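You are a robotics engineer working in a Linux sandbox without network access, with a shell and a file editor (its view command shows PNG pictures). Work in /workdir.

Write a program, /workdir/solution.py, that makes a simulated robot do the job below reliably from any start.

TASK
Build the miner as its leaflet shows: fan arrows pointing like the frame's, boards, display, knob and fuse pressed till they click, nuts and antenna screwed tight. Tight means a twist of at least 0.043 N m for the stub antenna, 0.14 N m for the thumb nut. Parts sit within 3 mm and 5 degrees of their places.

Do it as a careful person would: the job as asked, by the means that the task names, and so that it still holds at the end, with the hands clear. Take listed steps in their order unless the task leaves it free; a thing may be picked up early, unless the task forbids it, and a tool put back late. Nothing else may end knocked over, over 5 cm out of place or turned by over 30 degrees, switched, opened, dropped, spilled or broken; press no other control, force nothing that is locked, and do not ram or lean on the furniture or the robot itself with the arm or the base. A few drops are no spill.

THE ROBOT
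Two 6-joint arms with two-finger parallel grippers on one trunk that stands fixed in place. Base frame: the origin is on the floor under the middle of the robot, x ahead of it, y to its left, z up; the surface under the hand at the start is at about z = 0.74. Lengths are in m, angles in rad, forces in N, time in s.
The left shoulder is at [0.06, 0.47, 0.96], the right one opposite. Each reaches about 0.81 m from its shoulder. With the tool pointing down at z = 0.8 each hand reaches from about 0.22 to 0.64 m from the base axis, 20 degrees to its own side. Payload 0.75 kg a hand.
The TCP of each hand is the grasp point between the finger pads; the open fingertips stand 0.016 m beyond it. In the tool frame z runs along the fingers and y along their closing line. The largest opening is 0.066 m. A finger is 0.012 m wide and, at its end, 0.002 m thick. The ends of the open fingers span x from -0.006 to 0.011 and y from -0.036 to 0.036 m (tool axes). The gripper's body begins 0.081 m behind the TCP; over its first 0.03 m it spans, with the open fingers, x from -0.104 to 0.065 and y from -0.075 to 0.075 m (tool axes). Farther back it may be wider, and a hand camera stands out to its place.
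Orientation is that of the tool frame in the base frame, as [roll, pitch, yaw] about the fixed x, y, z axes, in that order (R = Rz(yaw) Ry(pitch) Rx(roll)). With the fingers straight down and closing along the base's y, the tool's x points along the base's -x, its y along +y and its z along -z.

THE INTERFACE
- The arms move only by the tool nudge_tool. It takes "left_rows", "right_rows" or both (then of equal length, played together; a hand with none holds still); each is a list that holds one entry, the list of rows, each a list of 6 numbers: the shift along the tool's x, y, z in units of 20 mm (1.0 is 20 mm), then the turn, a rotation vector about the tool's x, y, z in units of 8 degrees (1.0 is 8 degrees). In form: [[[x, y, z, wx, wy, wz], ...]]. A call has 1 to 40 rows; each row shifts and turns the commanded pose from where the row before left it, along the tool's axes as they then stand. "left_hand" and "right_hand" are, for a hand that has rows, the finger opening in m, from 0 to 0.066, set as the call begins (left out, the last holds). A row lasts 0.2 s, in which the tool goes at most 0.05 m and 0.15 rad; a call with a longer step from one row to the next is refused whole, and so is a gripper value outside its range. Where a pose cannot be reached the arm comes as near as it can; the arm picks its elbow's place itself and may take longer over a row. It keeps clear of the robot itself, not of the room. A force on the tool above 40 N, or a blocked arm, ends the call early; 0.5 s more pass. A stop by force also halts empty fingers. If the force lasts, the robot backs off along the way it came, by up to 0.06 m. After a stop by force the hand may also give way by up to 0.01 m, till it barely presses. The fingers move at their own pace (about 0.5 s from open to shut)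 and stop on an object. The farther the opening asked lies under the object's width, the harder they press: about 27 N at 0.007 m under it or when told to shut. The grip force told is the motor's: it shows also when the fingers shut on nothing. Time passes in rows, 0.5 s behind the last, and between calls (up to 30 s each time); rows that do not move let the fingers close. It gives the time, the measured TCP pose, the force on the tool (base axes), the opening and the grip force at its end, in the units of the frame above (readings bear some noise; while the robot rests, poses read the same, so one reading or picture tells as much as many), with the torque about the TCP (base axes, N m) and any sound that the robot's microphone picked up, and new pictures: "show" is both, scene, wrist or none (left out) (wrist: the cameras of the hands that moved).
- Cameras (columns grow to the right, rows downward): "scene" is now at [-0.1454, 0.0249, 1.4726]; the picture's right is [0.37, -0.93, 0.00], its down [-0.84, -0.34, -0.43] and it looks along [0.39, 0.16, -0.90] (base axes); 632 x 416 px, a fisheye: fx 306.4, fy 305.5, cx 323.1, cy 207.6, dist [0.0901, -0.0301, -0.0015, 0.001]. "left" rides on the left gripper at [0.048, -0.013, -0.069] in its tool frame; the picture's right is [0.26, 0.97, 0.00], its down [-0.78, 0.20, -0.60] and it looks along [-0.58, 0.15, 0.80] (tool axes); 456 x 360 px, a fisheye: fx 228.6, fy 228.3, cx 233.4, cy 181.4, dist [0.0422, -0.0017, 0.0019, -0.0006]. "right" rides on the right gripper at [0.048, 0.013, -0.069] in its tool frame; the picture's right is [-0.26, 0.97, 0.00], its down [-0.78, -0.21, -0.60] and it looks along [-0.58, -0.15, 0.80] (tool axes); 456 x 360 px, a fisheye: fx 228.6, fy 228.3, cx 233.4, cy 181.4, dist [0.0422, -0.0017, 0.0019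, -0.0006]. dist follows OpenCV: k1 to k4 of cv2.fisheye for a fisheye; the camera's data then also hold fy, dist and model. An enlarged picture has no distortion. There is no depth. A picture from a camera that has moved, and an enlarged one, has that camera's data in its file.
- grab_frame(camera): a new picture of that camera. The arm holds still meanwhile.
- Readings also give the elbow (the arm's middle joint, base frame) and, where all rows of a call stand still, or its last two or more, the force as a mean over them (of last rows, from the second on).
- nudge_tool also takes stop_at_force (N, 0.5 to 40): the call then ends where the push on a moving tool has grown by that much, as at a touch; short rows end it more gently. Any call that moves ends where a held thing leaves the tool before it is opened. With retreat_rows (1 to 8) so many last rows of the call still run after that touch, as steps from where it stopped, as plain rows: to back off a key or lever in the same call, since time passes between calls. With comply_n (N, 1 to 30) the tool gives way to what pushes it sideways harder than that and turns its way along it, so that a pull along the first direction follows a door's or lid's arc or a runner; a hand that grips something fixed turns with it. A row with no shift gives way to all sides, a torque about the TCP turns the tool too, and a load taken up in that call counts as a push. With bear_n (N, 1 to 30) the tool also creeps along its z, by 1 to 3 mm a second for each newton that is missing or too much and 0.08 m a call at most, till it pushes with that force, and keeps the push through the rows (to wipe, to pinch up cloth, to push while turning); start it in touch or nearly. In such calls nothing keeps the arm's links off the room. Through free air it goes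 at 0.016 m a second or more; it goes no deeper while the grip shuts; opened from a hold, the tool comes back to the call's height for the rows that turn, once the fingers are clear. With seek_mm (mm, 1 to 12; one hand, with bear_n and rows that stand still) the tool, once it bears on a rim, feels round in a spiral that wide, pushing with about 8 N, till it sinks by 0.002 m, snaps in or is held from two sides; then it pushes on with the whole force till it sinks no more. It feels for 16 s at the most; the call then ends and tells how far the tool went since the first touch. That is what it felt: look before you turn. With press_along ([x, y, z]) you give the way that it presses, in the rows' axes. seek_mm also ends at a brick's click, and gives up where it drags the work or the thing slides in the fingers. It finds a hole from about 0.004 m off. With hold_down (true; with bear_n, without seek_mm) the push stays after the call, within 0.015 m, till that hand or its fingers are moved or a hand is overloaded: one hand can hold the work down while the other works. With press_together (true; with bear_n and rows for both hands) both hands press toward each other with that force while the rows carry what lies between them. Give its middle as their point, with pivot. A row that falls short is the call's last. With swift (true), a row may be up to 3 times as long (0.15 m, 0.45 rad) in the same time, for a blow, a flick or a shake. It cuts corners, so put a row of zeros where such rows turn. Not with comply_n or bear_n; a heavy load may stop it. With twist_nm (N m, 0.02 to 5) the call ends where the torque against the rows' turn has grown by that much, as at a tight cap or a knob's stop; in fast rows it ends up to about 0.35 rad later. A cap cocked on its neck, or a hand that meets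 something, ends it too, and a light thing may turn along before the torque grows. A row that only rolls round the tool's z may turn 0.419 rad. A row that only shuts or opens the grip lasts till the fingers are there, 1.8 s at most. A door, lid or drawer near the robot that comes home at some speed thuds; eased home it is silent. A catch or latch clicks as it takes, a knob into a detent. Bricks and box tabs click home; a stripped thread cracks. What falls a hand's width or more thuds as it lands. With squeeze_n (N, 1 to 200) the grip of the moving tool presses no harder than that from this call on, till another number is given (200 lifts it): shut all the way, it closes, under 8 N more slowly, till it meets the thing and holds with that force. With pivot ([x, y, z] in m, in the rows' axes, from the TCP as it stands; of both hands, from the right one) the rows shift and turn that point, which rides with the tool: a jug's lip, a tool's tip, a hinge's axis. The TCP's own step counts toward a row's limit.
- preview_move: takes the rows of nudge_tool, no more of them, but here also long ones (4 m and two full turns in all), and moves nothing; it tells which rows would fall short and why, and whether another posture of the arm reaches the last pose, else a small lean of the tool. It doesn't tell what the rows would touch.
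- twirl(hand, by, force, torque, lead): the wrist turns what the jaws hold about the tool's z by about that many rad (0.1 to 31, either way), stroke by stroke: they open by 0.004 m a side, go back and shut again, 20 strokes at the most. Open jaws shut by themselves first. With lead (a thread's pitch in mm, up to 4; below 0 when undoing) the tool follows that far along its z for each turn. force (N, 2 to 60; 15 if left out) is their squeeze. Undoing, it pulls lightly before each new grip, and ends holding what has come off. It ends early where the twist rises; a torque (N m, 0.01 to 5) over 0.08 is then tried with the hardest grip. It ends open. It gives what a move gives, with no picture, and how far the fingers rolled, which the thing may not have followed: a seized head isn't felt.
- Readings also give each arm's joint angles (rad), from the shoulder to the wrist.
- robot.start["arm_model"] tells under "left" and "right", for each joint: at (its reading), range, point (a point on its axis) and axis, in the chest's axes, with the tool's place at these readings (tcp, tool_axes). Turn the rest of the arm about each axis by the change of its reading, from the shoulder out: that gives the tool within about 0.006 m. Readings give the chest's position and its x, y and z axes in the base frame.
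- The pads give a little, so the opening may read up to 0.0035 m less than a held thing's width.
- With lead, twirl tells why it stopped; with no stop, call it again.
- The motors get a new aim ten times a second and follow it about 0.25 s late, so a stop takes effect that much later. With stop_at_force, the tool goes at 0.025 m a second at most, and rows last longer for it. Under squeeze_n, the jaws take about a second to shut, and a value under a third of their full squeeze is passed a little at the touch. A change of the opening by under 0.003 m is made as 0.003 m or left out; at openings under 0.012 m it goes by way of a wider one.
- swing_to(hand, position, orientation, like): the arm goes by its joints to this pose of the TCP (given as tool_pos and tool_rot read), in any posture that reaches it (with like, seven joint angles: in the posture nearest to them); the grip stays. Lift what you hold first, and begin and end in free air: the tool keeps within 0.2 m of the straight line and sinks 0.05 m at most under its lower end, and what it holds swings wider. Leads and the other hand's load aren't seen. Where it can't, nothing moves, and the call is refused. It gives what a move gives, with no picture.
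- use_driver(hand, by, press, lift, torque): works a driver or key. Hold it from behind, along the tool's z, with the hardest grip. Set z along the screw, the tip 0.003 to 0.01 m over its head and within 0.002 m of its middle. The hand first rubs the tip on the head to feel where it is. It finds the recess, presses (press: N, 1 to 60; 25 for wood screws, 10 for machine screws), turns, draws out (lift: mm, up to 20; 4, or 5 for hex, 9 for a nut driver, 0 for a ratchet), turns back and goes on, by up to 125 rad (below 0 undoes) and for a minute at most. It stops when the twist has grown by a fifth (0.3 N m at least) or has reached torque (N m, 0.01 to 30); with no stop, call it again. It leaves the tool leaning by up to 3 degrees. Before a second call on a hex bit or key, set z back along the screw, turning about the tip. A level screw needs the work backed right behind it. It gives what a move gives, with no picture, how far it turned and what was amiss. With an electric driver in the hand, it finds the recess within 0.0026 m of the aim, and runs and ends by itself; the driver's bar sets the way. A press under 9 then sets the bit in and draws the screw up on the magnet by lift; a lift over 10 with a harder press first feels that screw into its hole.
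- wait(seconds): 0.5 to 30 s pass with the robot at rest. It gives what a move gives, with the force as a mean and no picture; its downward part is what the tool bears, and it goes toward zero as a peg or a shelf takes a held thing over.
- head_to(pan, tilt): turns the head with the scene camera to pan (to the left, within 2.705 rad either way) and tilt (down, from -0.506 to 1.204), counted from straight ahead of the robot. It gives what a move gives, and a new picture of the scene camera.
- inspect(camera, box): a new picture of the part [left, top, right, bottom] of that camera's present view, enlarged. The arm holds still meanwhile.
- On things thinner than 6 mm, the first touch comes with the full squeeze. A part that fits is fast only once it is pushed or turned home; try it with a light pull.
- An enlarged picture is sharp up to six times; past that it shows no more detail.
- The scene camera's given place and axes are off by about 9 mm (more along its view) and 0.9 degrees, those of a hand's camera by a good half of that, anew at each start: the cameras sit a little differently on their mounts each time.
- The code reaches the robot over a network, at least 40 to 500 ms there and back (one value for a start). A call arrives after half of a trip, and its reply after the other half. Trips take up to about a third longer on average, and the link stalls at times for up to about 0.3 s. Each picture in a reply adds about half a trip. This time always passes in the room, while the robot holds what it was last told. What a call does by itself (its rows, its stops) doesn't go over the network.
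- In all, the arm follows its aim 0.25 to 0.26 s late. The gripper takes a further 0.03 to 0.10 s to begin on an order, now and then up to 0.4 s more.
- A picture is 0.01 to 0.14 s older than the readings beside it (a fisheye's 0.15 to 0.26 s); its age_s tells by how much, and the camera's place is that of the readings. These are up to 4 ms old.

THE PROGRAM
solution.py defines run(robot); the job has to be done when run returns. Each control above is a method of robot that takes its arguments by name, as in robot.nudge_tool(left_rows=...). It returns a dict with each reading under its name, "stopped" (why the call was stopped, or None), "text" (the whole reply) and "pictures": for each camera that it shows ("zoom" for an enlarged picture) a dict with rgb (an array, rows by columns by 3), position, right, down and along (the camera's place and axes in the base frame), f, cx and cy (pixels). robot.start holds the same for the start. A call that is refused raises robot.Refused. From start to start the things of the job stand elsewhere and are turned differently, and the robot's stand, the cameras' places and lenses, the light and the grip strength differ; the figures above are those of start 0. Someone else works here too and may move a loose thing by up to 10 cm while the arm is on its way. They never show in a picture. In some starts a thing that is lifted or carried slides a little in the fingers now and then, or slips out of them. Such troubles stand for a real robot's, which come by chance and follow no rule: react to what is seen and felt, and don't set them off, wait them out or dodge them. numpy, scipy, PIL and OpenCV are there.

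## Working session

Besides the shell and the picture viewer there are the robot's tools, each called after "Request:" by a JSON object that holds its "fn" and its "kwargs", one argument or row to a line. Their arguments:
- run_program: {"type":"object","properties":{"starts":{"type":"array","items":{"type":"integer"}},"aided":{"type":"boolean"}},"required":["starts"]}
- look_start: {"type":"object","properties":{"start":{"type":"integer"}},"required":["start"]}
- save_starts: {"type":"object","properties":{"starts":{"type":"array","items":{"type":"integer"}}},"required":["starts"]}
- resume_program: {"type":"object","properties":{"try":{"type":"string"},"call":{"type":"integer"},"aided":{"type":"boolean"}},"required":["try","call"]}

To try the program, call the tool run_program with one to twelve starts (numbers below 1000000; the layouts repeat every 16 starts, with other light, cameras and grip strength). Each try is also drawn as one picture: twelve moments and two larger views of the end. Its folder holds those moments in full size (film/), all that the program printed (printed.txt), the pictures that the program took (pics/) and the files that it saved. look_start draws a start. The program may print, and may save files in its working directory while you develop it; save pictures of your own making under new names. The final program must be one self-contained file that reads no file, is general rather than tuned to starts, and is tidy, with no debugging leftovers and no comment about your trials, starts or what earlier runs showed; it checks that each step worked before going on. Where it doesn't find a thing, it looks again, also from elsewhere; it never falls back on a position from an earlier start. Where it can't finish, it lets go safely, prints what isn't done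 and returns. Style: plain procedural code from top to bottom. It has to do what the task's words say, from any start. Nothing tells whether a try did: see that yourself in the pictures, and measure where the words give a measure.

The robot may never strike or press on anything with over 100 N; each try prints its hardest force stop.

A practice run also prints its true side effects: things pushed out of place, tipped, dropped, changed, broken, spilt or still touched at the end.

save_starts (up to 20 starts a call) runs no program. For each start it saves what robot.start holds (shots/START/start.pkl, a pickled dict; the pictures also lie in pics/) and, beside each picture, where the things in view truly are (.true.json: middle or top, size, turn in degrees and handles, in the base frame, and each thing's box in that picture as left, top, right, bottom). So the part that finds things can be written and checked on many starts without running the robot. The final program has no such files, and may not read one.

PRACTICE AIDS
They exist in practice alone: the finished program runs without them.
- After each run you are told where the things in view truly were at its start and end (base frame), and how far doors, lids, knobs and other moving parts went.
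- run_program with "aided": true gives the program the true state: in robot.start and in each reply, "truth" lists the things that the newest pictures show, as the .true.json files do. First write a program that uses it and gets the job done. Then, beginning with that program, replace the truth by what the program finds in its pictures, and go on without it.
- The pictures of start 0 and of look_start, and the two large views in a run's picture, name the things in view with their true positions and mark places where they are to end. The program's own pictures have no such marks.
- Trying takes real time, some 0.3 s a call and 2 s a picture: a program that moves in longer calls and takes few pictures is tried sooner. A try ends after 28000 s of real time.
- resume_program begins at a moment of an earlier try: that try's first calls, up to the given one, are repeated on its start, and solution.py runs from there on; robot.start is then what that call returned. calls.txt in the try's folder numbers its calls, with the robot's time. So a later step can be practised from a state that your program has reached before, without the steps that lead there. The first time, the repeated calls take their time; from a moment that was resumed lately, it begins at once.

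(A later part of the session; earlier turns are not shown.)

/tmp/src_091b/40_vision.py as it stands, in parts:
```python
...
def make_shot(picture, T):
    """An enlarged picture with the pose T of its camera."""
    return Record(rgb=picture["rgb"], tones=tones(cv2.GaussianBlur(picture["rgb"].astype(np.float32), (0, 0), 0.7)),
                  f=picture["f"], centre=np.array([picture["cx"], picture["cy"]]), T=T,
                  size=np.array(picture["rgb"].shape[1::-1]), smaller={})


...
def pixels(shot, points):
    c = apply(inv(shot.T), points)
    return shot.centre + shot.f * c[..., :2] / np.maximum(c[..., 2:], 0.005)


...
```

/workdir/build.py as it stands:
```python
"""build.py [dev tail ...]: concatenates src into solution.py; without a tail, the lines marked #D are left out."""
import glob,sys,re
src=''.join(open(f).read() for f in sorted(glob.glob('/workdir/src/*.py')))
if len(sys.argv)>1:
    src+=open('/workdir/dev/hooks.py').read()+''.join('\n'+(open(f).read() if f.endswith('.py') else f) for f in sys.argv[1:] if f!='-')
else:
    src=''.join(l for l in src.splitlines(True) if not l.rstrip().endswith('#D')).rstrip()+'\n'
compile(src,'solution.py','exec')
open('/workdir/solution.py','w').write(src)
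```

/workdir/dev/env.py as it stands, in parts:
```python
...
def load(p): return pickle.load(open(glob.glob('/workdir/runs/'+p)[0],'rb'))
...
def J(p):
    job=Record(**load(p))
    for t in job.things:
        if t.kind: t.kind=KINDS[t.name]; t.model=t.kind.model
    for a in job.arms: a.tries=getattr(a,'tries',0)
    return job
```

```bash
cd /workdir && cat src/65_plan.py && cat dev/t_inj.py dev/env.py dev/hooks.py
```

```text
# ---------------------------------------------------------------- keeping clear

STAND = model([box(DARK, -300, 185, -700, 700, 700, 835)]
              + [box(DARK, -100, x, s * 470 - y, s * 470 + y, 800, z) for s in BOTH for x, y, z in ((185, 65, 915), (155, 112, 915))])
LINK = model([box(DARK, -30, 330, -32, 32, -32, 32)])
FAR = 50 * MM


@lru_cache(None)
def hand_dots(side, opening):
    """Points on a hand, and the extra room that each of them needs."""
    solids = hand_model(side, opening).solids
    tips, rest = dotted(model(solids[:12]), 5), dotted(model(solids[12:]), 18)
    return np.vstack([tips, rest]), np.r_[np.clip(-0.08 * tips[:, 2], 0, 4 * MM), np.full(len(rest), 7 * MM)]


def distances(points, obstacles):
    """How far each point is from the nearest obstacle, up to FAR."""
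    flat = points.reshape(-1, 3)
    nearest = np.full(len(flat), FAR)
    for m, T in obstacles:
        corners = apply(T, m.outline)
        i = np.flatnonzero(((flat > corners.min(0) - FAR) & (flat < corners.max(0) + FAR)).all(1))
        local = apply(inv(T), flat[i])
        for centre, half in zip(m.centres, m.halves) if len(i) else ():
            d = np.abs(local - centre) - half
            nearest[i] = np.minimum(nearest[i], norm(np.maximum(d, 0)) + np.minimum(d.max(1), 0))
    return nearest.reshape(points.shape[:-1])


def arm_bodies(arm, q):
    elbow, wrist, _ = linkage(arm.side, q)
    d, T = wrist - elbow, true_tool(arm, q)
    bodies = [(hand_model(arm.side, round(arm.opening)), T),
              (LINK, pose(elbow, rz(np.arctan2(d[1], d[0])) @ ry(-np.arcsin(d[2] / FOREARM))))]
    return bodies + ([(arm.held.model, T @ arm.grip)] if arm.held else [])


def known_things(job, skip=()):
    return [(t.model, t.T) for t in job.things if t.state != "held" and not any(t is s for s in skip)]


def obstacles(job, skip=()):
    return [(STAND, pose())] + job.scenery + known_things(job, skip)


def hand_room(arm, T, opening, things):
    """The room that is left round the hand at each of the tool poses T."""
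    dots, extra = hand_dots(arm.side, round(opening))
    points = carried(T, dots)
    return (np.minimum(distances(points, things), points[..., 2] - TABLE) - extra).min(-1)


def room_between(arm, q, opening, bodies):
    """The room, scaled to compare with other rooms, that an arm in each of the postures q leaves to the other arm's bodies."""
    elbow, wrist, _ = linkage(arm.side, q)
    dots, extra = hand_dots(arm.side, round(opening))
    hand = (distances(carried(true_tool(arm, q), dots[::3]), bodies) - extra[::3]).min(-1)
    return np.minimum(3 * (hand - 25 * MM), 10 * (distances(np.linspace(elbow, wrist, 7, axis=-2), bodies).min(-1) - 37 * MM))


def rooms(job, arm, q, opening=None, busy=()):
    """The room round the hand, the forearm and the load (rows) in each of the postures q; the other arm may also go to `busy`."""
    T, things, second = true_tool(arm, q), obstacles(job), other(job, arm)
    neighbour = [body for p in (second.q, *busy) for body in arm_bodies(second, p)]
    elbow, wrist, _ = linkage(arm.side, q)
    opening = arm.opening if opening is None else opening
    room = [hand_room(arm, T, opening, things), room_between(arm, q, opening, neighbour),
            10 * (distances(np.linspace(elbow, wrist, 7, axis=-2), things).min(-1) - 37 * MM)]
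    if arm.held:
        points = carried(T @ arm.grip, arm.held.kind.dots)
        room += [np.minimum(distances(points, things), points[..., 2] - TABLE).min(-1), distances(points, neighbour).min(-1)]
    return np.array(room)


def arm_room(job, arm, q, opening=None, busy=()):
    return rooms(job, arm, q, opening, busy).min(0)


def route(arm, goal, rise, lift, pace):
    """Postures from the arm's present one to `goal`, in an arc that raises the tool by `rise` and the shoulder by `lift`."""
    t = np.linspace(0, 1, 200)[:, None]
    across = np.clip((t - 0.15) / 0.7, 0, 1) if rise or lift else t
    path = arm.goal + (3 - 2 * across) * across ** 2 * (goal - arm.goal)
    arc = np.sin(np.minimum(4 * np.minimum(t, 1 - t), 1) * np.pi / 2)
    higher = path + wrap(posture(arm, shifted(true_tool(arm, path), rise * MM * arc * UP)) - path)
    path = np.clip(higher, np.minimum(path, LOWEST_JOINTS + 0.06), np.maximum(path, HIGHEST_JOINTS - 0.06))
    path[:, 1:2] -= lift * arc
    T = tool_at(arm.side, path)
    steps = gap(T[:-1], T[1:])
    rows = np.r_[0, np.cumsum(np.maximum(norm(steps[:, :3]) / 0.025, norm(steps[:, 3:]) / 0.08) / pace + 1e-9)]
    marks = eased(int(rows[-1]) + 2) * rows[-1]
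    return np.array([np.interp(marks, rows, joint) for joint in path.T]).T


def passes(job, arm, goal, pace=1.4, narrowly=True, **options):
    """Goes to a posture if there is a way there through free air. Tells whether there was."""
    if np.abs(goal - arm.goal).max() < 1e-3 and not options:
        return True
    opening = max(arm.opening, options.get("opening", 0))
    ends, tried = np.array([arm.goal, goal]), []
    at_ends = rooms(job, arm, ends, opening)[..., None] - 2 * MM
    for rise, lift in ((0, 0), (35, 0), (0, 0.12), (70, 0), (40, 0.15), (110, 0), (0, 0.3), (80, 0.2), (40, 0.4), (120, 0.35)):
        path = route(arm, goal, rise, lift, pace)
        steps = np.r_[path, (path[1:] + path[:-1]) / 2]
        away = norm(tool_at(arm.side, steps)[:, :3, 3] - tool_at(arm.side, ends)[:, None, :3, 3])
        room = rooms(job, arm, steps, opening)
        wanted = np.minimum(20 * MM, (at_ends + np.maximum(away - 40 * MM, 0) / 4).min(1))
        if (room >= wanted).all():
            break
        tried.append(((room - np.minimum(wanted - 2 * MM, 8 * MM)).min(), path))
    else:
        spare, path = max(tried, key=lambda t: t[0])
        if spare < 0 or not narrowly:
            return False
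    follow(job, arm, path, **options)
    return True


def travel(job, arm, goal, **options):
    """Goes to a posture, after parking the other arm if the way is not wide open."""
    if not passes(job, arm, goal, narrowly=False, **options):
        passes(job, other(job, arm), PARKED)
        if not passes(job, arm, goal, **options):
            raise Trouble("there is no free way for the %s arm" % arm.name)


def make_way(job, arm, postures):
    """Parks the other arm if it stands near any of these postures."""
    second = other(job, arm)
    if room_between(arm, np.array(postures), 66, arm_bodies(second, second.q)).min() < 20 * MM and not passes(job, second, PARKED):
        raise Trouble("the %s arm cannot make way" % second.name)


PARKED = np.array([-0.4, -0.41, 1.86, 0.0, 1.7, -0.4])


# ---------------------------------------------------------------- places to look from

def viewpoints(arm, target, ranges):
    """Free postures in which the hand's camera sees `target` past the fingers, and the camera's places."""
    yaw, lean, aside, away = (a.ravel() for a in np.meshgrid(
        np.arange(0, 360, 20) * DEG, np.arange(-45, 31, 15) * DEG, np.array([-20, 0, 20]) * DEG, ranges))
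    R = pointing_down(yaw, lean) @ rx(aside)
    camera = moved(arm.eye.mount, arm.eye.error)[:3, 3]
    T = pose(target - (R @ (camera + away[:, None] * unit(np.array([-0.3, 0.08 * arm.side, 0.95])))[..., None])[..., 0], R)
    q = posture(arm, T)
    good = (leeway(arm, q) > 0.03) & (T[:, 0, 3] > 0.22) & (T[:, 2, 3] > TABLE + 0.04)
    return q[good], carried(T[good], camera[None])[:, 0]


def watch(job, arm, points, busy, slope=30, ranges=(0.17, 0.22, 0.28, 0.36)):
    """Brings a hand's camera to where it looks down on some points, while the other arm works in the postures `busy`."""
    target, second = points.mean(0), other(job, arm)
    postures, places = viewpoints(arm, target, ranges)
    d, behind = unit(places - target), unit((eye_pose(job.head)[:3, 3] - target) * (1, 1, 0))
    cost = (((np.arcsin(d[:, 2]) - slope * DEG) / (15 * DEG)) ** 2 + 1.5 * (d @ behind) ** 2 + 10 * norm(places - target)
            + 0.3 * norm(postures - arm.goal))
    order = np.argsort(cost)[:250]
    sight = unit(places[order, None] - points)[:, :, None] * np.geomspace(8 * MM, 0.16, 12)[:, None] + points[:, None]
    blocked = (distances(sight, obstacles(job) + arm_bodies(second, busy[0])) < 0).any(-1).mean(-1)
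    order = order[np.argsort(cost[order] + 4 * blocked)]
    for k in range(0, len(order), 25):
        for i in order[k:k + 25][arm_room(job, arm, postures[order[k:k + 25]], busy=busy) > 22 * MM][:2]:
            log('  watch', d[i], norm(places[i] - target), cost[i])  #D
            if passes(job, arm, postures[i], calm=True):
                return
    passes(job, arm, PARKED)


def park(job):
    for arm in sorted(job.arms, key=lambda a: -tool(a)[2, 3]):
        travel(job, arm, PARKED, **({} if arm.held else {"opening": 66}))


INJ = Record(rng=np.random.default_rng(int(os.getcwd().split('start')[-1]) + 1000 * int(os.getcwd().split('/')[-1][:3])), arm=None, done=[])
ODDS = {'frame': 0.1, 'fan': 0.2, 'fan guard': 0.2, 'hash board': 0.25, 'bus bar': 0.15, 'side panel': 0.2, 'deck': 0.3, 'thumb nut': 0.2}
_play, _shut_on = play, shut_on
def shut_on(job, arm, k, g, T, way):
    _shut_on(job, arm, k, g, T, way); INJ.arm = None
    if k.name not in INJ.done and INJ.rng.uniform() < ODDS.get(k.name, 0.3):
        INJ.count, INJ.arm = int(INJ.rng.integers(4, 24)), arm
def play(job, arm, aims, rest=1, opening=None, **options):
    if arm is INJ.arm and arm.held and len(aims):
        if len(aims) > INJ.count + 1:
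            n, INJ.arm = INJ.count, None; INJ.done.append(arm.held.name)
            _play(job, arm, aims[:n + 1], rest=0)
            _play(job, arm, aims[n + 1:n + 2], rest=2, opening=arm.width + 6)
            log('INJECT', arm.held.name, (tool(arm) @ arm.grip)[:3, 3].round(3).tolist(), 'in frame', [((inv(f.T) @ tool(arm) @ arm.grip)[:3, 3] / MM).round() for f in fitted(job, 'frame')])
            reply = _play(job, arm, [], rest=4, opening=0); lose_aim(arm)
            return reply
        INJ.count -= len(aims)
    return _play(job, arm, aims, rest, opening, **options)

def run(robot):
    job = new_job(robot)
    persevere(job, get_ready)
    persevere(job, set_up_frame)
    for k in list(KINDS.values())[1:]:
        try:
            if fitted(job, k.base): persevere(job, fit_all, k)
        except (Stuck, robot.Refused) as reason:
            log('STUCK', reason); withdraw(job)
    withdraw(job)
    print(INJ.done, 'undone', ["%s (%d)" % (k.name, len(free_seats(job, k))) for k in KINDS.values() if free_seats(job, k)])
run = guarded(run)
import sys,glob,pickle,time,numpy as np,cv2
exec(''.join(l for f in sorted(glob.glob('/workdir/src/*.py')) for l in open(f) if not l.rstrip().endswith('#D')))
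np.set_printoptions(precision=2, suppress=True, linewidth=200)
def mmdeg(s): return np.r_[s[:3] / MM, s[3:] / DEG].round(2)
def load(p): return pickle.load(open(glob.glob('/workdir/runs/'+p)[0],'rb'))
def old_panorama(L, F=1500.):
    d=glob.glob(f'/workdir/runs/00[67]_start{L}')[0]; ps=[pickle.load(open(d+f'/t{i}.pkl','rb'))['pictures']['zoom'] for i in range(8)]
    lo=np.min([(-p['cx']*F/p['f'],-p['cy']*F/p['f']) for p in ps],0); hi=np.max([((631-p['cx'])*F/p['f'],(631-p['cy'])*F/p['f']) for p in ps],0)
    size=(hi-lo).astype(int); out=np.zeros((size[1],size[0],3),np.uint8)
    for p in ps:
        s=F/p['f']; M=np.array([[s,0,-p['cx']*s-lo[0]],[0,s,-p['cy']*s-lo[1]]])
        cv2.warpAffine(p['rgb'],M,tuple(map(int,size)),out,cv2.INTER_LINEAR,cv2.BORDER_TRANSPARENT)
    return make_shot(dict(rgb=out,f=F,cx=-lo[0],cy=-lo[1]),camera_pose(ps[0])),ps
def J(p):
    job=Record(**load(p))
    for t in job.things:
        if t.kind: t.kind=KINDS[t.name]; t.model=t.kind.model
    for a in job.arms: a.tries=getattr(a,'tries',0)
    return job

# ======== development aids (not part of the final program)
import pickle, time, os, sys
np.set_printoptions(precision=2, suppress=True, linewidth=220)
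LOG = open('log.txt', 'w', buffering=1); T_REAL = time.time(); NPIC = [0]
def log(*a): print(f'[{time.time()-T_REAL:4.0f}]', *a, file=LOG)
def mmdeg(s): return np.r_[s[:3] / MM, s[3:] / DEG].round(2)
def called(job, control, arguments, reply):
    job.calls = getattr(job, 'calls', 0) + 1; job.reply = reply
    extra = [l for l in reply['text'].split('\n') if l and not l.startswith(("stops so far", "clock", 'left_', 'right_', 'chest', 'head', 'left joints', 'right joints'))]
    if 'left the' in (reply['stopped'] or ''): log('  HAND at', [(a.name, tool(a)[:3, 3].round(3), round(a.opening, 1), a.held and a.held.name, a.held and a.held.T[:3, 3].round(3)) for a in job.arms if a.name in reply['stopped']])
    if (reply['stopped'] or extra) and control not in ('inspect', 'head_to'): log('  call', job.calls, control, reply['stopped'], ' | '.join(e for e in extra if e[-25:] not in (reply['stopped'] or ''))[:300])
def checkpoint(job, name):
    d = {k: v for k, v in vars(job).items() if k not in ('robot', 'reply')}
    pickle.dump(d, open(f'cp_{name}.pkl', 'wb')); log('checkpoint', name, 'call', job.calls)
def restore(robot, path):
    job = Record(**pickle.load(open(path, 'rb'))); job.robot = robot; take_readings(job, robot.start); return job
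def gam(im, g=0.65): return (255 * (im / 255.) ** g).astype(np.uint8)
def overlay(shot, items, k=2, others=()):
    im = cv2.resize(gam(shot.rgb), None, fx=k, fy=k, interpolation=cv2.INTER_CUBIC)
    for n, (m, T) in enumerate(items):
        e = edge_samples(m, T, shot, [x for j, x in enumerate(items) if j != n] + list(others), 700)
        for u, v in (e.uv + 0.5) * k - 0.5: cv2.circle(im, (int(round(u * 16)), int(round(v * 16))), 9, [(255, 0, 255), (0, 255, 255), (255, 0, 0), (0, 80, 255)][n % 4], -1, cv2.LINE_AA, 4)
    return im
def show(name, shot, items=(), others=()):
    if shot is None: return
    NPIC[0] += 1; cv2.imwrite(f'o{NPIC[0]:03d}_{name}.jpg', overlay(shot, items, 1.5, others)[..., ::-1])
def keep(name, shot, **kw):
    if shot is None: return
    NPIC[0] += 1
    pickle.dump(dict(picture=dict(rgb=shot.rgb, f=shot.f, cx=shot.centre[0], cy=shot.centre[1]), T=shot.T, eye=shot.eye.name, **kw), open(f's{NPIC[0]:03d}_{name}.pkl', 'wb'))
TRACE=[]
def trace(job, arm, *a):
    TRACE.append((arm.name, arm.q.copy(), arm.aim.copy(), *a))
def dump_trace(): pickle.dump(TRACE, open('trace.pkl','wb'))
def true_things(job, layout=0):
    tr=pickle.load(open('/workdir/dev/truth.pkl','rb'))[layout]
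    out=[(t['name'],pose((*t['centre'][:2],t['foot_top_z'][0]),rz(t['yaw']*DEG))) for t in tr]
    A=landmark(job,0)@inv(out[0][1])
    return [(n,A@T) for n,T in out]
def log_locate(job, shots, items, terms, around):
    for j, it in enumerate(items):
        log('    locate', j, mmdeg(it.step), ' '.join(f'{s.eye.name[0]}:{t.found.score:.2f}/{t.found.count}/w{t.weight:.1f}' for s, t in zip(shots, terms[j::len(items)])))
    ims=[]
    for k, s in enumerate(shots):
        ims.append(overlay(s, [(t.item.model, t.found.T) for t in terms[k*len(items):(k+1)*len(items)]], 632 / s.size[0], list(around) + hands(job)))
    NPIC[0] += 1; cv2.imwrite(f'o{NPIC[0]:03d}_c{job.calls}.jpg', np.hstack(ims)[..., ::-1])
    pickle.dump(dict(shots=[dict(picture=dict(rgb=s.rgb, f=s.f, cx=s.centre[0], cy=s.centre[1]), T=s.T, eye=s.eye.name) for s in shots],
        items=[(NAME_OF.get(len(i.model.corners)), i.T, i.step) for i in items], around=[(NAME_OF.get(len(m.corners)), T) for m, T in around], hands=[(a.side, a.opening, tool(a)) for a in job.arms]), open(f's{NPIC[0]:03d}.pkl', 'wb'))
NAME_OF={len(k.model.corners):k.name for k in KINDS.values()}
def stage(job, name, work=None):
    job.work = work; checkpoint(job, f'{job.calls:04d}_{name}')
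def restore(robot, path):
    job = Record(**pickle.load(open(glob.glob('/workdir/runs/'+path)[0], 'rb'))); job.robot = robot; take_readings(job, robot.start)
    for t in job.things:
        if t.kind: t.kind = KINDS[t.name]; t.model = t.kind.model
    return job
import glob
def guarded(f):
    def run(robot):
        try: f(robot)
        except Exception:
            import traceback; t = traceback.format_exc().split('\n'); log('ERROR', ' < '.join(l.strip().split(', ',1)[1] for l in t[::-1] if l.startswith('  File')), '::', t[-2]); print(t[-2])
    return run
def log_survey(job, shot):
    log('  survey lacking', [n for n in LOOKS if lacking(job, n)], 'scenery', len(job.scenery), 'strange', len(job.strange), 'blind', len(job.blind))
    NPIC[0] += 1; im = overlay(shot, known_things(job), 1)
    for m, T in job.scenery:
        for a, b in zip(pixels(shot, apply(T, m.starts)), pixels(shot, apply(T, m.ends))): cv2.line(im, tuple(map(int, a)), tuple(map(int, b)), (255, 255, 0), 2)
    for p in pixels(shot, job.blind): cv2.circle(im, tuple(map(int, p)), 3, (255, 255, 255), -1)
    cv2.imwrite(f'o{NPIC[0]:03d}_survey.jpg', (im[130:880, 200:2200] if shot.size[0] > 1000 else im)[..., ::-1])
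    cv2.imwrite(f'p{NPIC[0]:03d}.jpg', shot.rgb[..., ::-1], [cv2.IMWRITE_JPEG_QUALITY, 97]); pickle.dump(dict(f=shot.f, cx=shot.centre[0], cy=shot.centre[1], T=shot.T), open(f'p{NPIC[0]:03d}.pkl', 'wb'))
```

```bash
cd /workdir && grep -H -A1 "HAND at" runs/0[6-9]*/log.txt | grep -v "^--" | grep -v 093_ | cut -c1-260; sed -n 68,83p src/30_models.py; sed -n 120,131p src/30_models.py
```

```text
runs/068_start59/log.txt:[1140]   HAND at [('left', array([0.27, 0.56, 1.1 ]), 66.0, None, None), ('right', array([ 0.29, -0.02,  0.79]), 7.2, 'frame', array([ 0.41, -0.05,  0.74]))]
runs/068_start59/log.txt-[1140]   call 110 nudge_tool stopped in row 7 (right hand): the held thing left the tool; the commanded pose is now the measured one 
runs/068_start59/log.txt:[1169]   HAND at [('left', array([0.28, 0.56, 1.1 ]), 66.0, None, None), ('right', array([ 0.31, -0.03,  0.79]), 7.2, 'frame', array([ 0.32, -0.03,  0.74]))]
runs/068_start59/log.txt-[1169]   call 133 nudge_tool stopped in row 6 (right hand): the held thing left the tool; the commanded pose is now the measured one 
runs/068_start63/log.txt:[1895]   HAND at [('left', array([0.27, 0.56, 1.1 ]), 0.0, None, None), ('right', array([0.37, 0.01, 0.85]), 19.0, 'thumb nut', array([ 0.48, -0.12,  0.74]))]
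runs/068_start63/log.txt-[1895]   call 725 nudge_tool stopped in row 13 (right hand): the held thing left the tool; the commanded pose is now the measured one 
runs/069_start82/log.txt:[ 615]   HAND at [('left', array([0.28, 0.56, 1.1 ]), 1.3, 'fan guard', array([0.41, 0.18, 0.75]))]
runs/069_start82/log.txt-[ 615]   call 394 nudge_tool stopped in row 15 (left hand): the held thing left the tool; the commanded pose is now the measured one heard: thud
runs/069_start83/log.txt:[ 266]   HAND at [('left', array([0.42, 0.1 , 0.79]), 7.0, 'frame', array([0.42, 0.09, 0.74]))]
runs/069_start83/log.txt-[ 266]   call 101 nudge_tool stopped in row 5 (left hand): the held thing left the tool; the commanded pose is now the measured one 
runs/070_start82/log.txt:[ 195]   HAND at [('left', array([0.28, 0.56, 1.1 ]), 66.0, None, None), ('right', array([ 0.41, -0.06,  0.79]), 7.1, 'frame', array([ 0.41, -0.05,  0.74]))]
runs/070_start82/log.txt-[ 195]   call 92 nudge_tool stopped in row 6 (right hand): the held thing left the tool; the commanded pose is now the measured one 
runs/071_start103/log.txt:[ 516]   HAND at [('left', array([0.33, 0.23, 0.81]), 0.8, 'hash board', array([0.33, 0.22, 0.74]))]
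runs/071_start103/log.txt-[ 516]   call 363 nudge_tool stopped in row 6 (left hand): the held thing left the tool; the commanded pose is now the measured one 
runs/071_start105/log.txt:[ 635]   HAND at [('left', array([0.27, 0.56, 1.1 ]), 65.7, None, None), ('right', array([ 0.37, -0.05,  0.79]), 10.9, 'bus bar', array([ 0.38, -0.04,  0.74]))]
runs/071_start105/log.txt-[ 635]   call 459 nudge_tool stopped in row 11 (right hand): the held thing left the tool; the commanded pose is now the measured one 
runs/074_start126/log.txt:[1267]   HAND at [('left', array([0.27, 0.56, 1.1 ]), 65.6, None, None), ('right', array([ 0.38, -0.01,  0.85]), 18.4, None, None)]
runs/074_start126/log.txt-[1267]   call 876 swing_to stopped (right hand): the held thing left the tool; the commanded pose is now the measured one 
runs/074_start126/log.txt:[1290]   HAND at [('left', array([ 0.22, -0.04,  0.84]), 0.0, None, None), ('right', array([ 0.36, -0.02,  0.85]), 18.4, None, None)]
runs/074_start126/log.txt-[1290]   call 896 swing_to stopped (right hand): the held thing left the tool; the commanded pose is now the measured one 
runs/074_start126/log.txt:[1430]   HAND at [('left', array([0.27, 0.56, 1.1 ]), 65.6, None, None), ('right', array([ 0.28, -0.56,  1.09]), 18.2, 'thumb nut', array([ 0.35, -0.03,  0.83]))]
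runs/074_start126/log.txt-[1430]   call 951 nudge_tool stopped in row 35 (right hand): the held thing left the tool; the commanded pose is now the measured one 
GUARD = model([box(SILVER, -32.5, 32.5, -1.25, 1.25, 0, 69)])
GRILLE = model(GUARD.solids + [spot((MAT, SILVER)[n % 2], 0, 31.3, s * (1.25 + 0.02 * n), radius, "xzy")
                               for s in BOTH for n, radius in enumerate((27.7, 23, 20, 16.3, 13, 9.5))])
PANEL = model([box(GLASS, -60, 60, -1.5, 1.5, 0, 76.9, clear=True), box(TEAL, -52, 52, -1.6, 1.6, 70, 77)])


def board_model():
    solids = [box(NAVY, -51.5, 51.5, -0.85, 0.85, 7, 63.4), box(NAVY, -33, 5, -0.85, 0.85, 0, 7),
              box(SILVER, -44.25, 44.25, -10.9, -0.85, 10, 47.6)]
    for a in BOTH:
        solids += [box(GOLD, a * 25, a * 35, -3.5, 3.5, 56.6, 64.3), lathe(GOLD, a * 30, 0, [(64.3, 1.9), (70.1, 1.9), (72, 0.75)])]
        solids += [box(DARK, a * x - 4, a * x + 4, 0.85, 1.8, z - 4, z + 4) for x in (11, 33) for z in (17.1, 37.4)]
    return model(solids)


BOARD = board_model()

def rack_model(length, width, height, slots):
    """A plate with two slotted posts for each (place, half length, half thickness) of `slots`."""
    solids = [box(PLATE, -length, length, -width, width, 0, 4)]
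    for y, reach, half in slots:
        for a in BOTH:
            solids.append(box(ORANGE, a * reach, a * (reach + 3.1), y - half - 3, y + half + 3, 4, height))
            solids += [box(ORANGE, a * (reach - 4.2), a * reach, y + b * half, y + b * (half + 3), 4, height) for b in BOTH]
    return model(solids)


PANEL_RACK = rack_model(68, 58, 24, [(-42, 33.4, 1.6), (-14, 33.4, 1.6), (14, 60.9, 1.8), (42, 60.9, 1.8)])
```

```bash
cd /workdir && python3 - <<'E'
import cv2,pickle,numpy as np,glob
exec(open('dev/env.py').read())
ims=[]
for s,p in ((128,67),(129,72),(130,72),(133,73)):
    d=f'runs/093_start{s}'
    im=cv2.imread(f'{d}/p{p:03d}.jpg'); c=pickle.load(open(f'{d}/p{p:03d}.pkl','rb'))
    cps=sorted(glob.glob(d+'/cp_*trouble.pkl'))
    print(s,[x.split('/')[-1] for x in cps][:8])
    job=J(cps[0].split('runs/')[1]); r=[t for t in job.things if t.name=='board rack'][0]
    sh=make_shot(dict(rgb=im[...,::-1],f=c['f'],cx=c['cx'],cy=c['cy']),c['T'])
    u,v=pixels(sh,r.T[:3,3]+(0,0,0.03)).astype(int)
    x0,y0=max(u-200,0),max(v-200,0)
    ims.append(cv2.resize(im[y0:y0+400,x0:x0+400],(800,800),interpolation=cv2.INTER_CUBIC))
im=np.vstack([np.hstack(ims[:2]),np.hstack(ims[2:])])
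cv2.imwrite('dev/m.jpg',cv2.resize((255*(im/255.)**0.7).astype(np.uint8),(1300,1300)))
E
```

```text
128 ['cp_0098_trouble.pkl', 'cp_0302_trouble.pkl', 'cp_0368_trouble.pkl', 'cp_0441_trouble.pkl', 'cp_0519_trouble.pkl', 'cp_0579_trouble.pkl', 'cp_0598_trouble.pkl', 'cp_0669_trouble.pkl']
129 ['cp_0128_trouble.pkl', 'cp_0329_trouble.pkl', 'cp_0426_trouble.pkl', 'cp_0436_trouble.pkl', 'cp_0446_trouble.pkl', 'cp_0456_trouble.pkl', 'cp_0466_trouble.pkl', 'cp_0476_trouble.pkl']
130 ['cp_0334_trouble.pkl', 'cp_0396_trouble.pkl', 'cp_0412_trouble.pkl', 'cp_0440_trouble.pkl', 'cp_0456_trouble.pkl', 'cp_0472_trouble.pkl', 'cp_0536_trouble.pkl', 'cp_0686_trouble.pkl']
133 ['cp_0339_trouble.pkl', 'cp_0419_trouble.pkl', 'cp_0560_trouble.pkl', 'cp_0588_trouble.pkl', 'cp_0616_trouble.pkl', 'cp_0644_trouble.pkl', 'cp_0672_trouble.pkl', 'cp_0738_trouble.pkl']
```

View /workdir/dev/m.jpg

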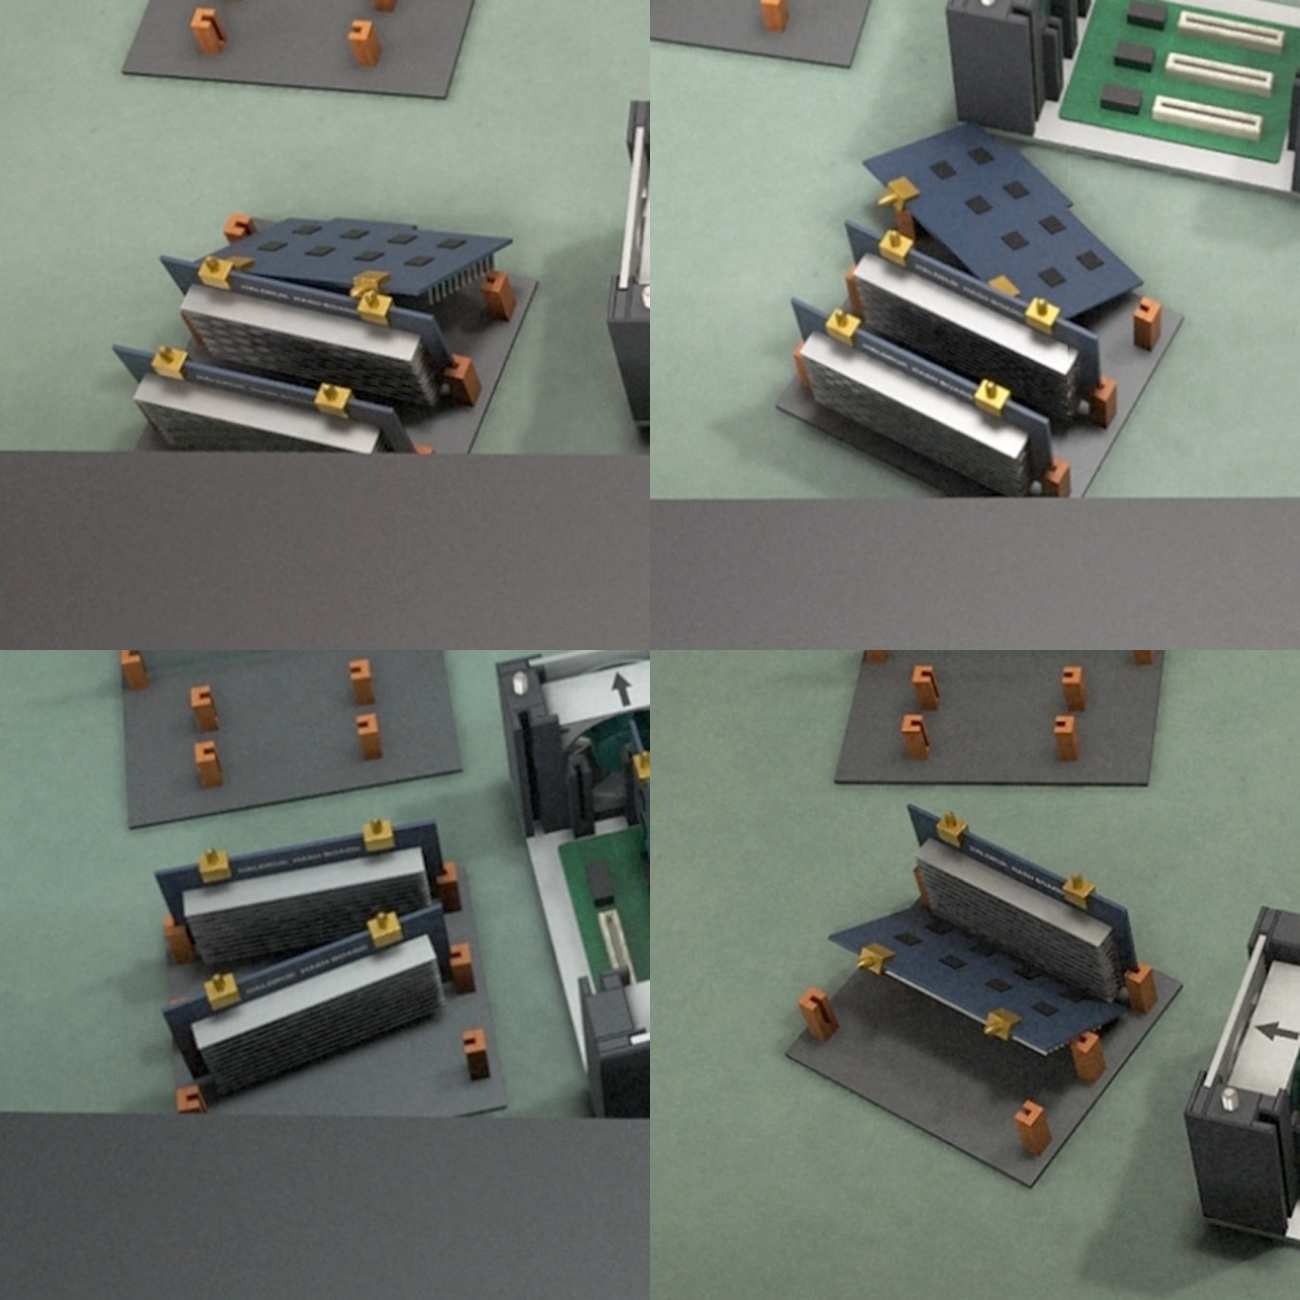

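```bash
cd /workdir && sed -i 's/INJ.count -= len(aims)/INJ.count = max(INJ.count - len(aims), 0)/' dev/t_inj.py && cp -r src /tmp/src_094 && python3 build.py "run = guarded(run)" && python3 -c "import ast;ast.parse(open('solution.py').read())"
```

```text
(no output)
```

Request:
{"fn": "run_program", "kwargs": {
  "starts": [144,145,146,147,148,149]
}}

```text
start 144: the program ran to its end; ended at 2253 s after 1206 calls; force stops 0; side effects: none; picture: runs/094_start144/film.png
truly, at the start (base frame, m): miner frame middle [0.415, 0.1, 0.786], turned -90.0 degrees; case fan middle [0.554, 0.406, 0.77], turned -65.0 degrees; case fan middle [0.279, 0.442, 0.77], turned -6.0 degrees; fan guard middle [0.402, 0.287, 0.78], turned -96.0 degrees; fan guard middle [0.43, 0.285, 0.78], turned -96.0 degrees; copper bus bar middle [0.508, -0.003, 0.744], turned 111.0 degrees; copper bus bar middle [0.516, 0.052, 0.744], turned -116.0 degrees; side panel middle [0.457, 0.282, 0.784], turned -96.0 degrees; side panel middle [0.485, 0.279, 0.784], turned -96.0 degrees; top deck middle [0.47, -0.131, 0.766], turned -95.0 degrees; hash board middle [0.213, 0.251, 0.78], turned -103.0 degrees; hash board middle [0.248, 0.243, 0.78], turned -103.0 degrees; hash board middle [0.283, 0.235, 0.78], turned -103.0 degrees; thumb nut middle [0.458, -0.375, 0.746], turned -81.0 degrees; thumb nut middle [0.565, -0.134, 0.746], turned 134.0 degrees; control board middle [0.36, -0.132, 0.748], turned 22.0 degrees
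truly, at the end (base frame, m): miner frame middle [0.277, 0.043, 0.786], turned 91.0 degrees; case fan middle [0.275, 0.11, 0.784], turned 91.0 degrees; case fan middle [0.278, -0.023, 0.784], turned 91.0 degrees; fan guard middle [0.275, 0.124, 0.789], turned -179.0 degrees; fan guard middle [0.279, -0.038, 0.789], turned 1.0 degrees; copper bus bar middle [0.277, 0.014, 0.819], turned 92.0 degrees; copper bus bar middle [0.276, 0.073, 0.819], turned 90.0 degrees; side panel middle [0.237, 0.042, 0.785], turned 91.0 degrees; side panel middle [0.316, 0.044, 0.785], turned 91.0 degrees; top deck middle [0.277, 0.043, 0.838], turned 91.0 degrees; hash board middle [0.258, 0.043, 0.786], turned 92.0 degrees; hash board middle [0.302, 0.044, 0.786], turned 91.0 degrees; hash board middle [0.28, 0.044, 0.786], turned 91.0 degrees; thumb nut middle [0.316, -0.026, 0.833], turned -158.0 degrees; thumb nut middle [0.237, 0.113, 0.833], turned -23.0 degrees; control board middle [0.293, 0.037, 0.842], turned 91.0 degrees
The miner is built.

start 145: the program ran to its end; ended at 2258 s after 1135 calls; force stops 0; side effects: none; picture: runs/094_start145/film.png
truly, at the start (base frame, m): miner frame middle [0.464, -0.045, 0.786], turned -47.0 degrees; case fan middle [0.278, 0.193, 0.77], turned 158.0 degrees; case fan middle [0.326, 0.386, 0.77], turned 111.0 degrees; fan guard middle [0.443, 0.18, 0.78], turned -101.0 degrees; fan guard middle [0.471, 0.175, 0.78], turned -101.0 degrees; copper bus bar middle [0.456, -0.37, 0.744], turned 20.0 degrees; copper bus bar middle [0.29, -0.539, 0.744], turned 178.0 degrees; side panel middle [0.498, 0.17, 0.784], turned -101.0 degrees; side panel middle [0.526, 0.165, 0.784], turned -101.0 degrees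; top deck middle [0.274, -0.244, 0.76], turned -59.0 degrees; hash board middle [0.239, 0.076, 0.78], turned -117.0 degrees; hash board middle [0.271, 0.06, 0.78], turned -117.0 degrees; hash board middle [0.303, 0.044, 0.78], turned -117.0 degrees; thumb nut middle [0.527, -0.167, 0.746], turned 77.0 degrees; thumb nut middle [0.462, -0.469, 0.746], turned -149.0 degrees; control board middle [0.601, -0.346, 0.748], turned -150.0 degrees
truly, at the end (base frame, m): miner frame middle [0.39, 0.002, 0.786], turned 71.0 degrees; case fan middle [0.412, 0.066, 0.784], turned 71.0 degrees; case fan middle [0.368, -0.061, 0.784], turned 71.0 degrees; fan guard middle [0.416, 0.079, 0.789], turned 161.0 degrees; fan guard middle [0.363, -0.074, 0.789], turned -19.0 degrees; copper bus bar middle [0.38, -0.025, 0.819], turned 71.0 degrees; side panel middle [0.352, 0.015, 0.785], turned -109.0 degrees; side panel middle [0.427, -0.01, 0.785], turned -109.0 degrees; top deck middle [0.39, 0.003, 0.838], turned 71.0 degrees; hash board middle [0.372, 0.008, 0.786], turned 71.0 degrees; hash board middle [0.393, 0.001, 0.786], turned 71.0 degrees; hash board middle [0.414, -0.006, 0.786], turned 71.0 degrees; thumb nut middle [0.403, -0.076, 0.833], turned 128.0 degrees; control board middle [0.403, -0.008, 0.842], turned 71.0 degrees; display module middle [0.4, -0.018, 0.842], turned 71.0 degrees; speed knob middle [0.408, 0.011, 0.847], turned 97.0 degrees
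The miner is built.

start 146: the program ran to its end; ended at 2153 s after 1152 calls; force stops 0; side effects: none; picture: runs/094_start146/film.png
truly, at the start (base frame, m): miner frame middle [0.406, -0.043, 0.786], turned -93.0 degrees; case fan middle [0.476, 0.355, 0.77], turned -148.0 degrees; case fan middle [0.592, 0.243, 0.77], turned 85.0 degrees; fan guard middle [0.377, 0.18, 0.78], turned -77.0 degrees; fan guard middle [0.404, 0.187, 0.78], turned -77.0 degrees; copper bus bar middle [0.293, -0.101, 0.744], turned 2.0 degrees; copper bus bar middle [0.305, -0.517, 0.744], turned -58.0 degrees; side panel middle [0.432, 0.193, 0.784], turned -77.0 degrees; side panel middle [0.459, 0.199, 0.784], turned -77.0 degrees; top deck middle [0.536, -0.345, 0.761], turned 19.0 degrees; hash board middle [0.223, 0.143, 0.78], turned -77.0 degrees; hash board middle [0.258, 0.151, 0.78], turned -77.0 degrees; hash board middle [0.293, 0.159, 0.78], turned -77.0 degrees; thumb nut middle [0.387, -0.235, 0.746], turned 87.0 degrees; thumb nut middle [0.494, 0.003, 0.746], turned -164.0 degrees; control board middle [0.362, -0.254, 0.757], turned -178.0 degrees
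truly, at the end (base frame, m): miner frame middle [0.318, 0.021, 0.786], turned 17.0 degrees; case fan middle [0.381, 0.04, 0.784], turned 17.0 degrees; case fan middle [0.254, 0.002, 0.784], turned 17.0 degrees; fan guard middle [0.395, 0.044, 0.789], turned -73.0 degrees; fan guard middle [0.24, -0.003, 0.789], turned 107.0 degrees; copper bus bar middle [0.289, 0.012, 0.819], turned -163.0 degrees; side panel middle [0.306, 0.059, 0.785], turned 17.0 degrees; side panel middle [0.329, -0.017, 0.785], turned 17.0 degrees; top deck middle [0.318, 0.021, 0.838], turned 17.0 degrees; hash board middle [0.319, 0.017, 0.786], turned 17.0 degrees; hash board middle [0.312, 0.038, 0.786], turned 17.0 degrees; hash board middle [0.325, -0.004, 0.786], turned 17.0 degrees; thumb nut middle [0.374, 0.077, 0.833], turned -56.0 degrees; thumb nut middle [0.262, -0.036, 0.833], turned 58.0 degrees; control board middle [0.317, 0.004, 0.842], turned 17.0 degrees; display module middle [0.307, 0.001, 0.842], turned 16.0 degrees
The miner is built.

start 147: the program ran to its end; ended at 2346 s after 1247 calls; force stops 0; side effects: none; picture: runs/094_start147/film.png
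truly, at the start (base frame, m): miner frame middle [0.426, 0.094, 0.786], turned 28.0 degrees; case fan middle [0.433, 0.546, 0.77], turned -71.0 degrees; case fan middle [0.563, 0.433, 0.77], turned -16.0 degrees; fan guard middle [0.434, 0.285, 0.78], turned -79.0 degrees; fan guard middle [0.462, 0.29, 0.78], turned -79.0 degrees; copper bus bar middle [0.422, -0.416, 0.744], turned 43.0 degrees; copper bus bar middle [0.567, -0.178, 0.744], turned -53.0 degrees; side panel middle [0.489, 0.295, 0.784], turned -79.0 degrees; side panel middle [0.517, 0.301, 0.784], turned -79.0 degrees; top deck middle [0.372, -0.371, 0.763], turned -168.0 degrees; hash board middle [0.202, 0.307, 0.78], turned -96.0 degrees; hash board middle [0.238, 0.303, 0.78], turned -96.0 degrees; hash board middle [0.274, 0.299, 0.78], turned -96.0 degrees; thumb nut middle [0.492, -0.023, 0.746], turned -169.0 degrees; control board middle [0.437, -0.131, 0.75], turned -67.0 degrees; display module middle [0.63, -0.198, 0.744], turned 19.0 degrees
truly, at the end (base frame, m): miner frame middle [0.3, 0.03, 0.786], turned 21.0 degrees; case fan middle [0.238, 0.006, 0.784], turned 21.0 degrees; case fan middle [0.362, 0.054, 0.784], turned 21.0 degrees; fan guard middle [0.376, 0.059, 0.789], turned 111.0 degrees; fan guard middle [0.225, 0.001, 0.789], turned 111.0 degrees; copper bus bar middle [0.272, 0.019, 0.819], turned 21.0 degrees; side panel middle [0.286, 0.067, 0.785], turned 21.0 degrees; side panel middle [0.314, -0.007, 0.785], turned 21.0 degrees; top deck middle [0.3, 0.03, 0.838], turned 21.0 degrees; hash board middle [0.309, 0.006, 0.786], turned 21.0 degrees; hash board middle [0.294, 0.047, 0.786], turned 21.0 degrees; hash board middle [0.302, 0.027, 0.786], turned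 21.0 degrees; thumb nut middle [0.352, 0.091, 0.833], turned 36.0 degrees; thumb nut middle [0.248, -0.03, 0.833], turned 17.0 degrees; control board middle [0.301, 0.013, 0.842], turned 21.0 degrees; display module middle [0.291, 0.009, 0.842], turned 21.0 degrees
The miner is built.

start 148: the program ran to its end; ended at 2194 s after 1126 calls; force stops 0; side effects: none; picture: runs/094_start148/film.png
truly, at the start (base frame, m): miner frame middle [0.545, 0.097, 0.786], turned -88.0 degrees; case fan middle [0.404, 0.469, 0.77], turned -7.0 degrees; case fan middle [0.563, 0.462, 0.77], turned -144.0 degrees; fan guard middle [0.504, 0.294, 0.78], turned -101.0 degrees; fan guard middle [0.532, 0.289, 0.78], turned -101.0 degrees; copper bus bar middle [0.447, 0.128, 0.744], turned 145.0 degrees; copper bus bar middle [0.37, -0.043, 0.744], turned 14.0 degrees; side panel middle [0.559, 0.283, 0.784], turned -101.0 degrees; side panel middle [0.587, 0.278, 0.784], turned -101.0 degrees; top deck middle [0.536, -0.123, 0.766], turned 44.0 degrees; hash board middle [0.296, 0.268, 0.78], turned -112.0 degrees; hash board middle [0.329, 0.254, 0.78], turned -112.0 degrees; hash board middle [0.363, 0.241, 0.78], turned -112.0 degrees; thumb nut middle [0.309, 0.109, 0.746], turned 22.0 degrees; control board middle [0.458, -0.272, 0.751], turned 72.0 degrees; display module middle [0.272, -0.35, 0.744], turned 147.0 degrees
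truly, at the end (base frame, m): miner frame middle [0.285, 0.046, 0.786], turned 74.0 degrees; case fan middle [0.305, 0.11, 0.784], turned 74.0 degrees; case fan middle [0.266, -0.017, 0.784], turned 74.0 degrees; fan guard middle [0.308, 0.124, 0.789], turned 164.0 degrees; fan guard middle [0.262, -0.031, 0.789], turned -16.0 degrees; copper bus bar middle [0.294, 0.075, 0.819], turned 74.0 degrees; copper bus bar middle [0.277, 0.018, 0.819], turned -106.0 degrees; side panel middle [0.247, 0.058, 0.785], turned 73.0 degrees; side panel middle [0.323, 0.035, 0.785], turned 73.0 degrees; top deck middle [0.285, 0.047, 0.838], turned 73.0 degrees; hash board middle [0.289, 0.045, 0.786], turned 74.0 degrees; hash board middle [0.268, 0.052, 0.786], turned 74.0 degrees; hash board middle [0.31, 0.039, 0.786], turned 74.0 degrees; thumb nut middle [0.269, 0.124, 0.833], turned -132.0 degrees; control board middle [0.299, 0.036, 0.842], turned 73.0 degrees; display module middle [0.296, 0.026, 0.842], turned 73.0 degrees
The miner is built.

start 149: the program ran to its end; ended at 1286 s after 660 calls; force stops 1, the hardest at 40 N; side effects: none; picture: runs/094_start149/film.png
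truly, at the start (base frame, m): miner frame middle [0.491, -0.066, 0.786], turned -83.0 degrees; case fan middle [0.326, 0.345, 0.77], turned 48.0 degrees; case fan middle [0.672, 0.205, 0.77], turned 98.0 degrees; fan guard middle [0.486, 0.195, 0.78], turned -92.0 degrees; fan guard middle [0.514, 0.194, 0.78], turned -92.0 degrees; copper bus bar middle [0.727, -0.369, 0.744], turned -134.0 degrees; copper bus bar middle [0.612, -0.078, 0.744], turned 17.0 degrees; side panel middle [0.542, 0.193, 0.784], turned -92.0 degrees; side panel middle [0.57, 0.192, 0.784], turned -92.0 degrees; top deck middle [0.486, -0.228, 0.763], turned 7.0 degrees; hash board middle [0.312, 0.201, 0.78], turned -120.0 degrees; hash board middle [0.343, 0.183, 0.78], turned -120.0 degrees; hash board middle [0.374, 0.165, 0.78], turned -120.0 degrees; thumb nut middle [0.649, -0.38, 0.746], turned 143.0 degrees; control board middle [0.255, -0.426, 0.758], turned 151.0 degrees; display module middle [0.482, -0.468, 0.744], turned 27.0 degrees
truly, at the end (base frame, m): miner frame middle [0.28, 0.004, 0.786], turned 74.0 degrees; case fan middle [0.298, 0.069, 0.784], turned 74.0 degrees; case fan middle [0.261, -0.06, 0.784], turned 74.0 degrees; fan guard middle [0.301, 0.082, 0.789], turned 164.0 degrees; fan guard middle [0.258, -0.073, 0.789], turned -16.0 degrees; copper bus bar middle [0.288, 0.033, 0.819], turned -105.0 degrees; copper bus bar middle [0.483, -0.065, 0.744], turned 78.0 degrees; side panel middle [0.534, 0.195, 0.784], turned -91.0 degrees; side panel middle [0.562, 0.194, 0.784], turned -91.0 degrees; top deck middle [0.486, -0.228, 0.763], turned 7.0 degrees; hash board middle [0.283, 0.003, 0.786], turned 74.0 degrees; hash board middle [0.262, 0.009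, 0.786], turned 74.0 degrees; hash board middle [0.304, -0.003, 0.786], turned 75.0 degrees; control board middle [0.255, -0.426, 0.758], turned 151.0 degrees; display module middle [0.482, -0.468, 0.744], turned 27.0 degrees; speed knob middle [0.353, -0.512, 0.747], turned -51.0 degrees
Stopped: the fingers missed the bus bar
Not fitted: bus bar (1), side panel (2), deck (1), thumb nut (2), control board (1), display (1), knob (1), antenna (1), fuse (1)
```

```bash
cd /workdir && cat dev/ev.sh && dev/ev.sh 094 170 | grep -v "^\s*$" | head -60; grep -n "PLAN.*bus bar" runs/094_start149/log.txt | cut -c1-220
```

```text
#!/bin/bash
# ev.sh RUN: one line of events per start
for d in /workdir/runs/$1*; do echo "== $(basename $d) L$(( ${d##*start} % 16 )) $(tail -1 $d/log.txt | cut -c1-6) fitted $(grep -c FITTED $d/log.txt) pokes $(grep -c poked $d/log.txt)"
grep -E "INJECT|TROUBLE|ERROR|DRAW|REFUSED|gone|stopped|thud|crack|STUCK|HAND" $d/log.txt | sed -E 's/ +/ /g; s/; the commanded pose.*//; s/line [0-9]+, in //g' | cut -c1-${2:-190}; done
== 094_start144 L0 [1646] fitted 19 pokes 19
[ 208] DRAW board rack [6.21 0. 0. ] [64. 64.79 64. 65.18 64. ]
[1044] HAND at [('left', array([0.4 , 0.03, 0.76]), 18.5, 'thumb nut', array([0.4 , 0.03, 0.74]))]
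[1044] call 771 nudge_tool stopped in row 8 (left hand): the held thing left the tool
[1044] TROUBLE the thumb nut has slipped from the left hand
== 094_start145 L1 [1693] fitted 19 pokes 19
== 094_start146 L2 [1616] fitted 19 pokes 19
== 094_start147 L3 [1717] fitted 19 pokes 20
[ 224] DRAW board rack [24.35 0. 0. ] [81.58 83.58 80. 84.39 81.97]
== 094_start148 L4 [1658] fitted 19 pokes 19
== 094_start149 L5 [ 855] fitted 8 pokes 8
[ 371] HAND at [('left', array([0.66, 0.2 , 0.83]), 18.7, 'fan', array([0.67, 0.21, 0.74]))]
[ 371] call 177 nudge_tool stopped in row 5 (left hand): the held thing left the tool
[ 371] TROUBLE the fan has slipped from the left hand
[ 701] HAND at [('left', array([0.27, 0.55, 1.1 ]), 66.1, None, None), ('right', array([ 0.47, -0.09, 0.79]), 11.0, 'bus bar', array([ 0.47, -0.09, 0.74]))]
[ 701] call 507 nudge_tool stopped in row 5 (right hand): the held thing left the tool
[ 701] TROUBLE the bus bar has slipped from the right hand
[ 732] TROUBLE the fingers missed the bus bar
[ 757] TROUBLE the fingers missed the bus bar
[ 784] TROUBLE the fingers missed the bus bar
[ 807] TROUBLE the fingers missed the bus bar
[ 832] TROUBLE the fingers missed the bus bar
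[ 854] call 653 nudge_tool stopped in row 1 (right hand): the force on the tool passed its limit at 40 N (the readings are from after the stop)
[ 855] TROUBLE the fingers missed the bus bar
[ 855] STUCK the fingers missed the bus bar
351:[ 622] PLAN fit_part bus bar right {'grasp': np.int64(6)} cost 11.7 [ 0.73 -0.37] []
381:[ 668] PLAN set_down bus bar right {'grasp': np.int64(17)} cost 13.9 [ 0.61 -0.08] [array([ 0.48, -0.09,  0.74])]
393:[ 691] PLAN fit_part bus bar right {'grasp': np.int64(0)} cost 0.3 [ 0.48 -0.09] []
411:[ 722] PLAN hand_over bus bar right {'grasp': np.int64(46), 'next_grasp': np.int64(4), 'room': np.float64(0.007494716847402007)} cost 12.4 [ 0.46 -0.08] [array([ 0.36, -0.12,  0.92])]
425:[ 748] PLAN hand_over bus bar right {'grasp': np.int64(62), 'next_grasp': np.int64(4), 'room': np.float64(0.009207485407375952)} cost 14.8 [ 0.47 -0.08] [array([ 0.46, -0.  ,  0.92])]
439:[ 775] PLAN hand_over bus bar right {'grasp': np.int64(46), 'next_grasp': np.int64(4), 'room': np.float64(0.007494716847402007)} cost 14.4 [ 0.47 -0.08] [array([ 0.36, -0.12,  0.92])]
452:[ 799] PLAN hand_over bus bar right {'grasp': np.int64(48), 'next_grasp': np.int64(4), 'room': np.float64(0.01089716911218573)} cost 10.8 [ 0.47 -0.09] [array([ 0.36, -0.12,  0.92])]
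466:[ 823] PLAN hand_over bus bar right {'grasp': np.int64(48), 'next_grasp': np.int64(4), 'room': np.float64(0.01089716911218573)} cost 13.1 [ 0.47 -0.09] [array([ 0.36, -0.12,  0.92])]
481:[ 846] PLAN hand_over bus bar right {'grasp': np.int64(48), 'next_grasp': np.int64(4), 'room': np.float64(0.01089716911218573)} cost 15.9 [ 0.47 -0.08] [array([ 0.36, -0.12,  0.92])]
```

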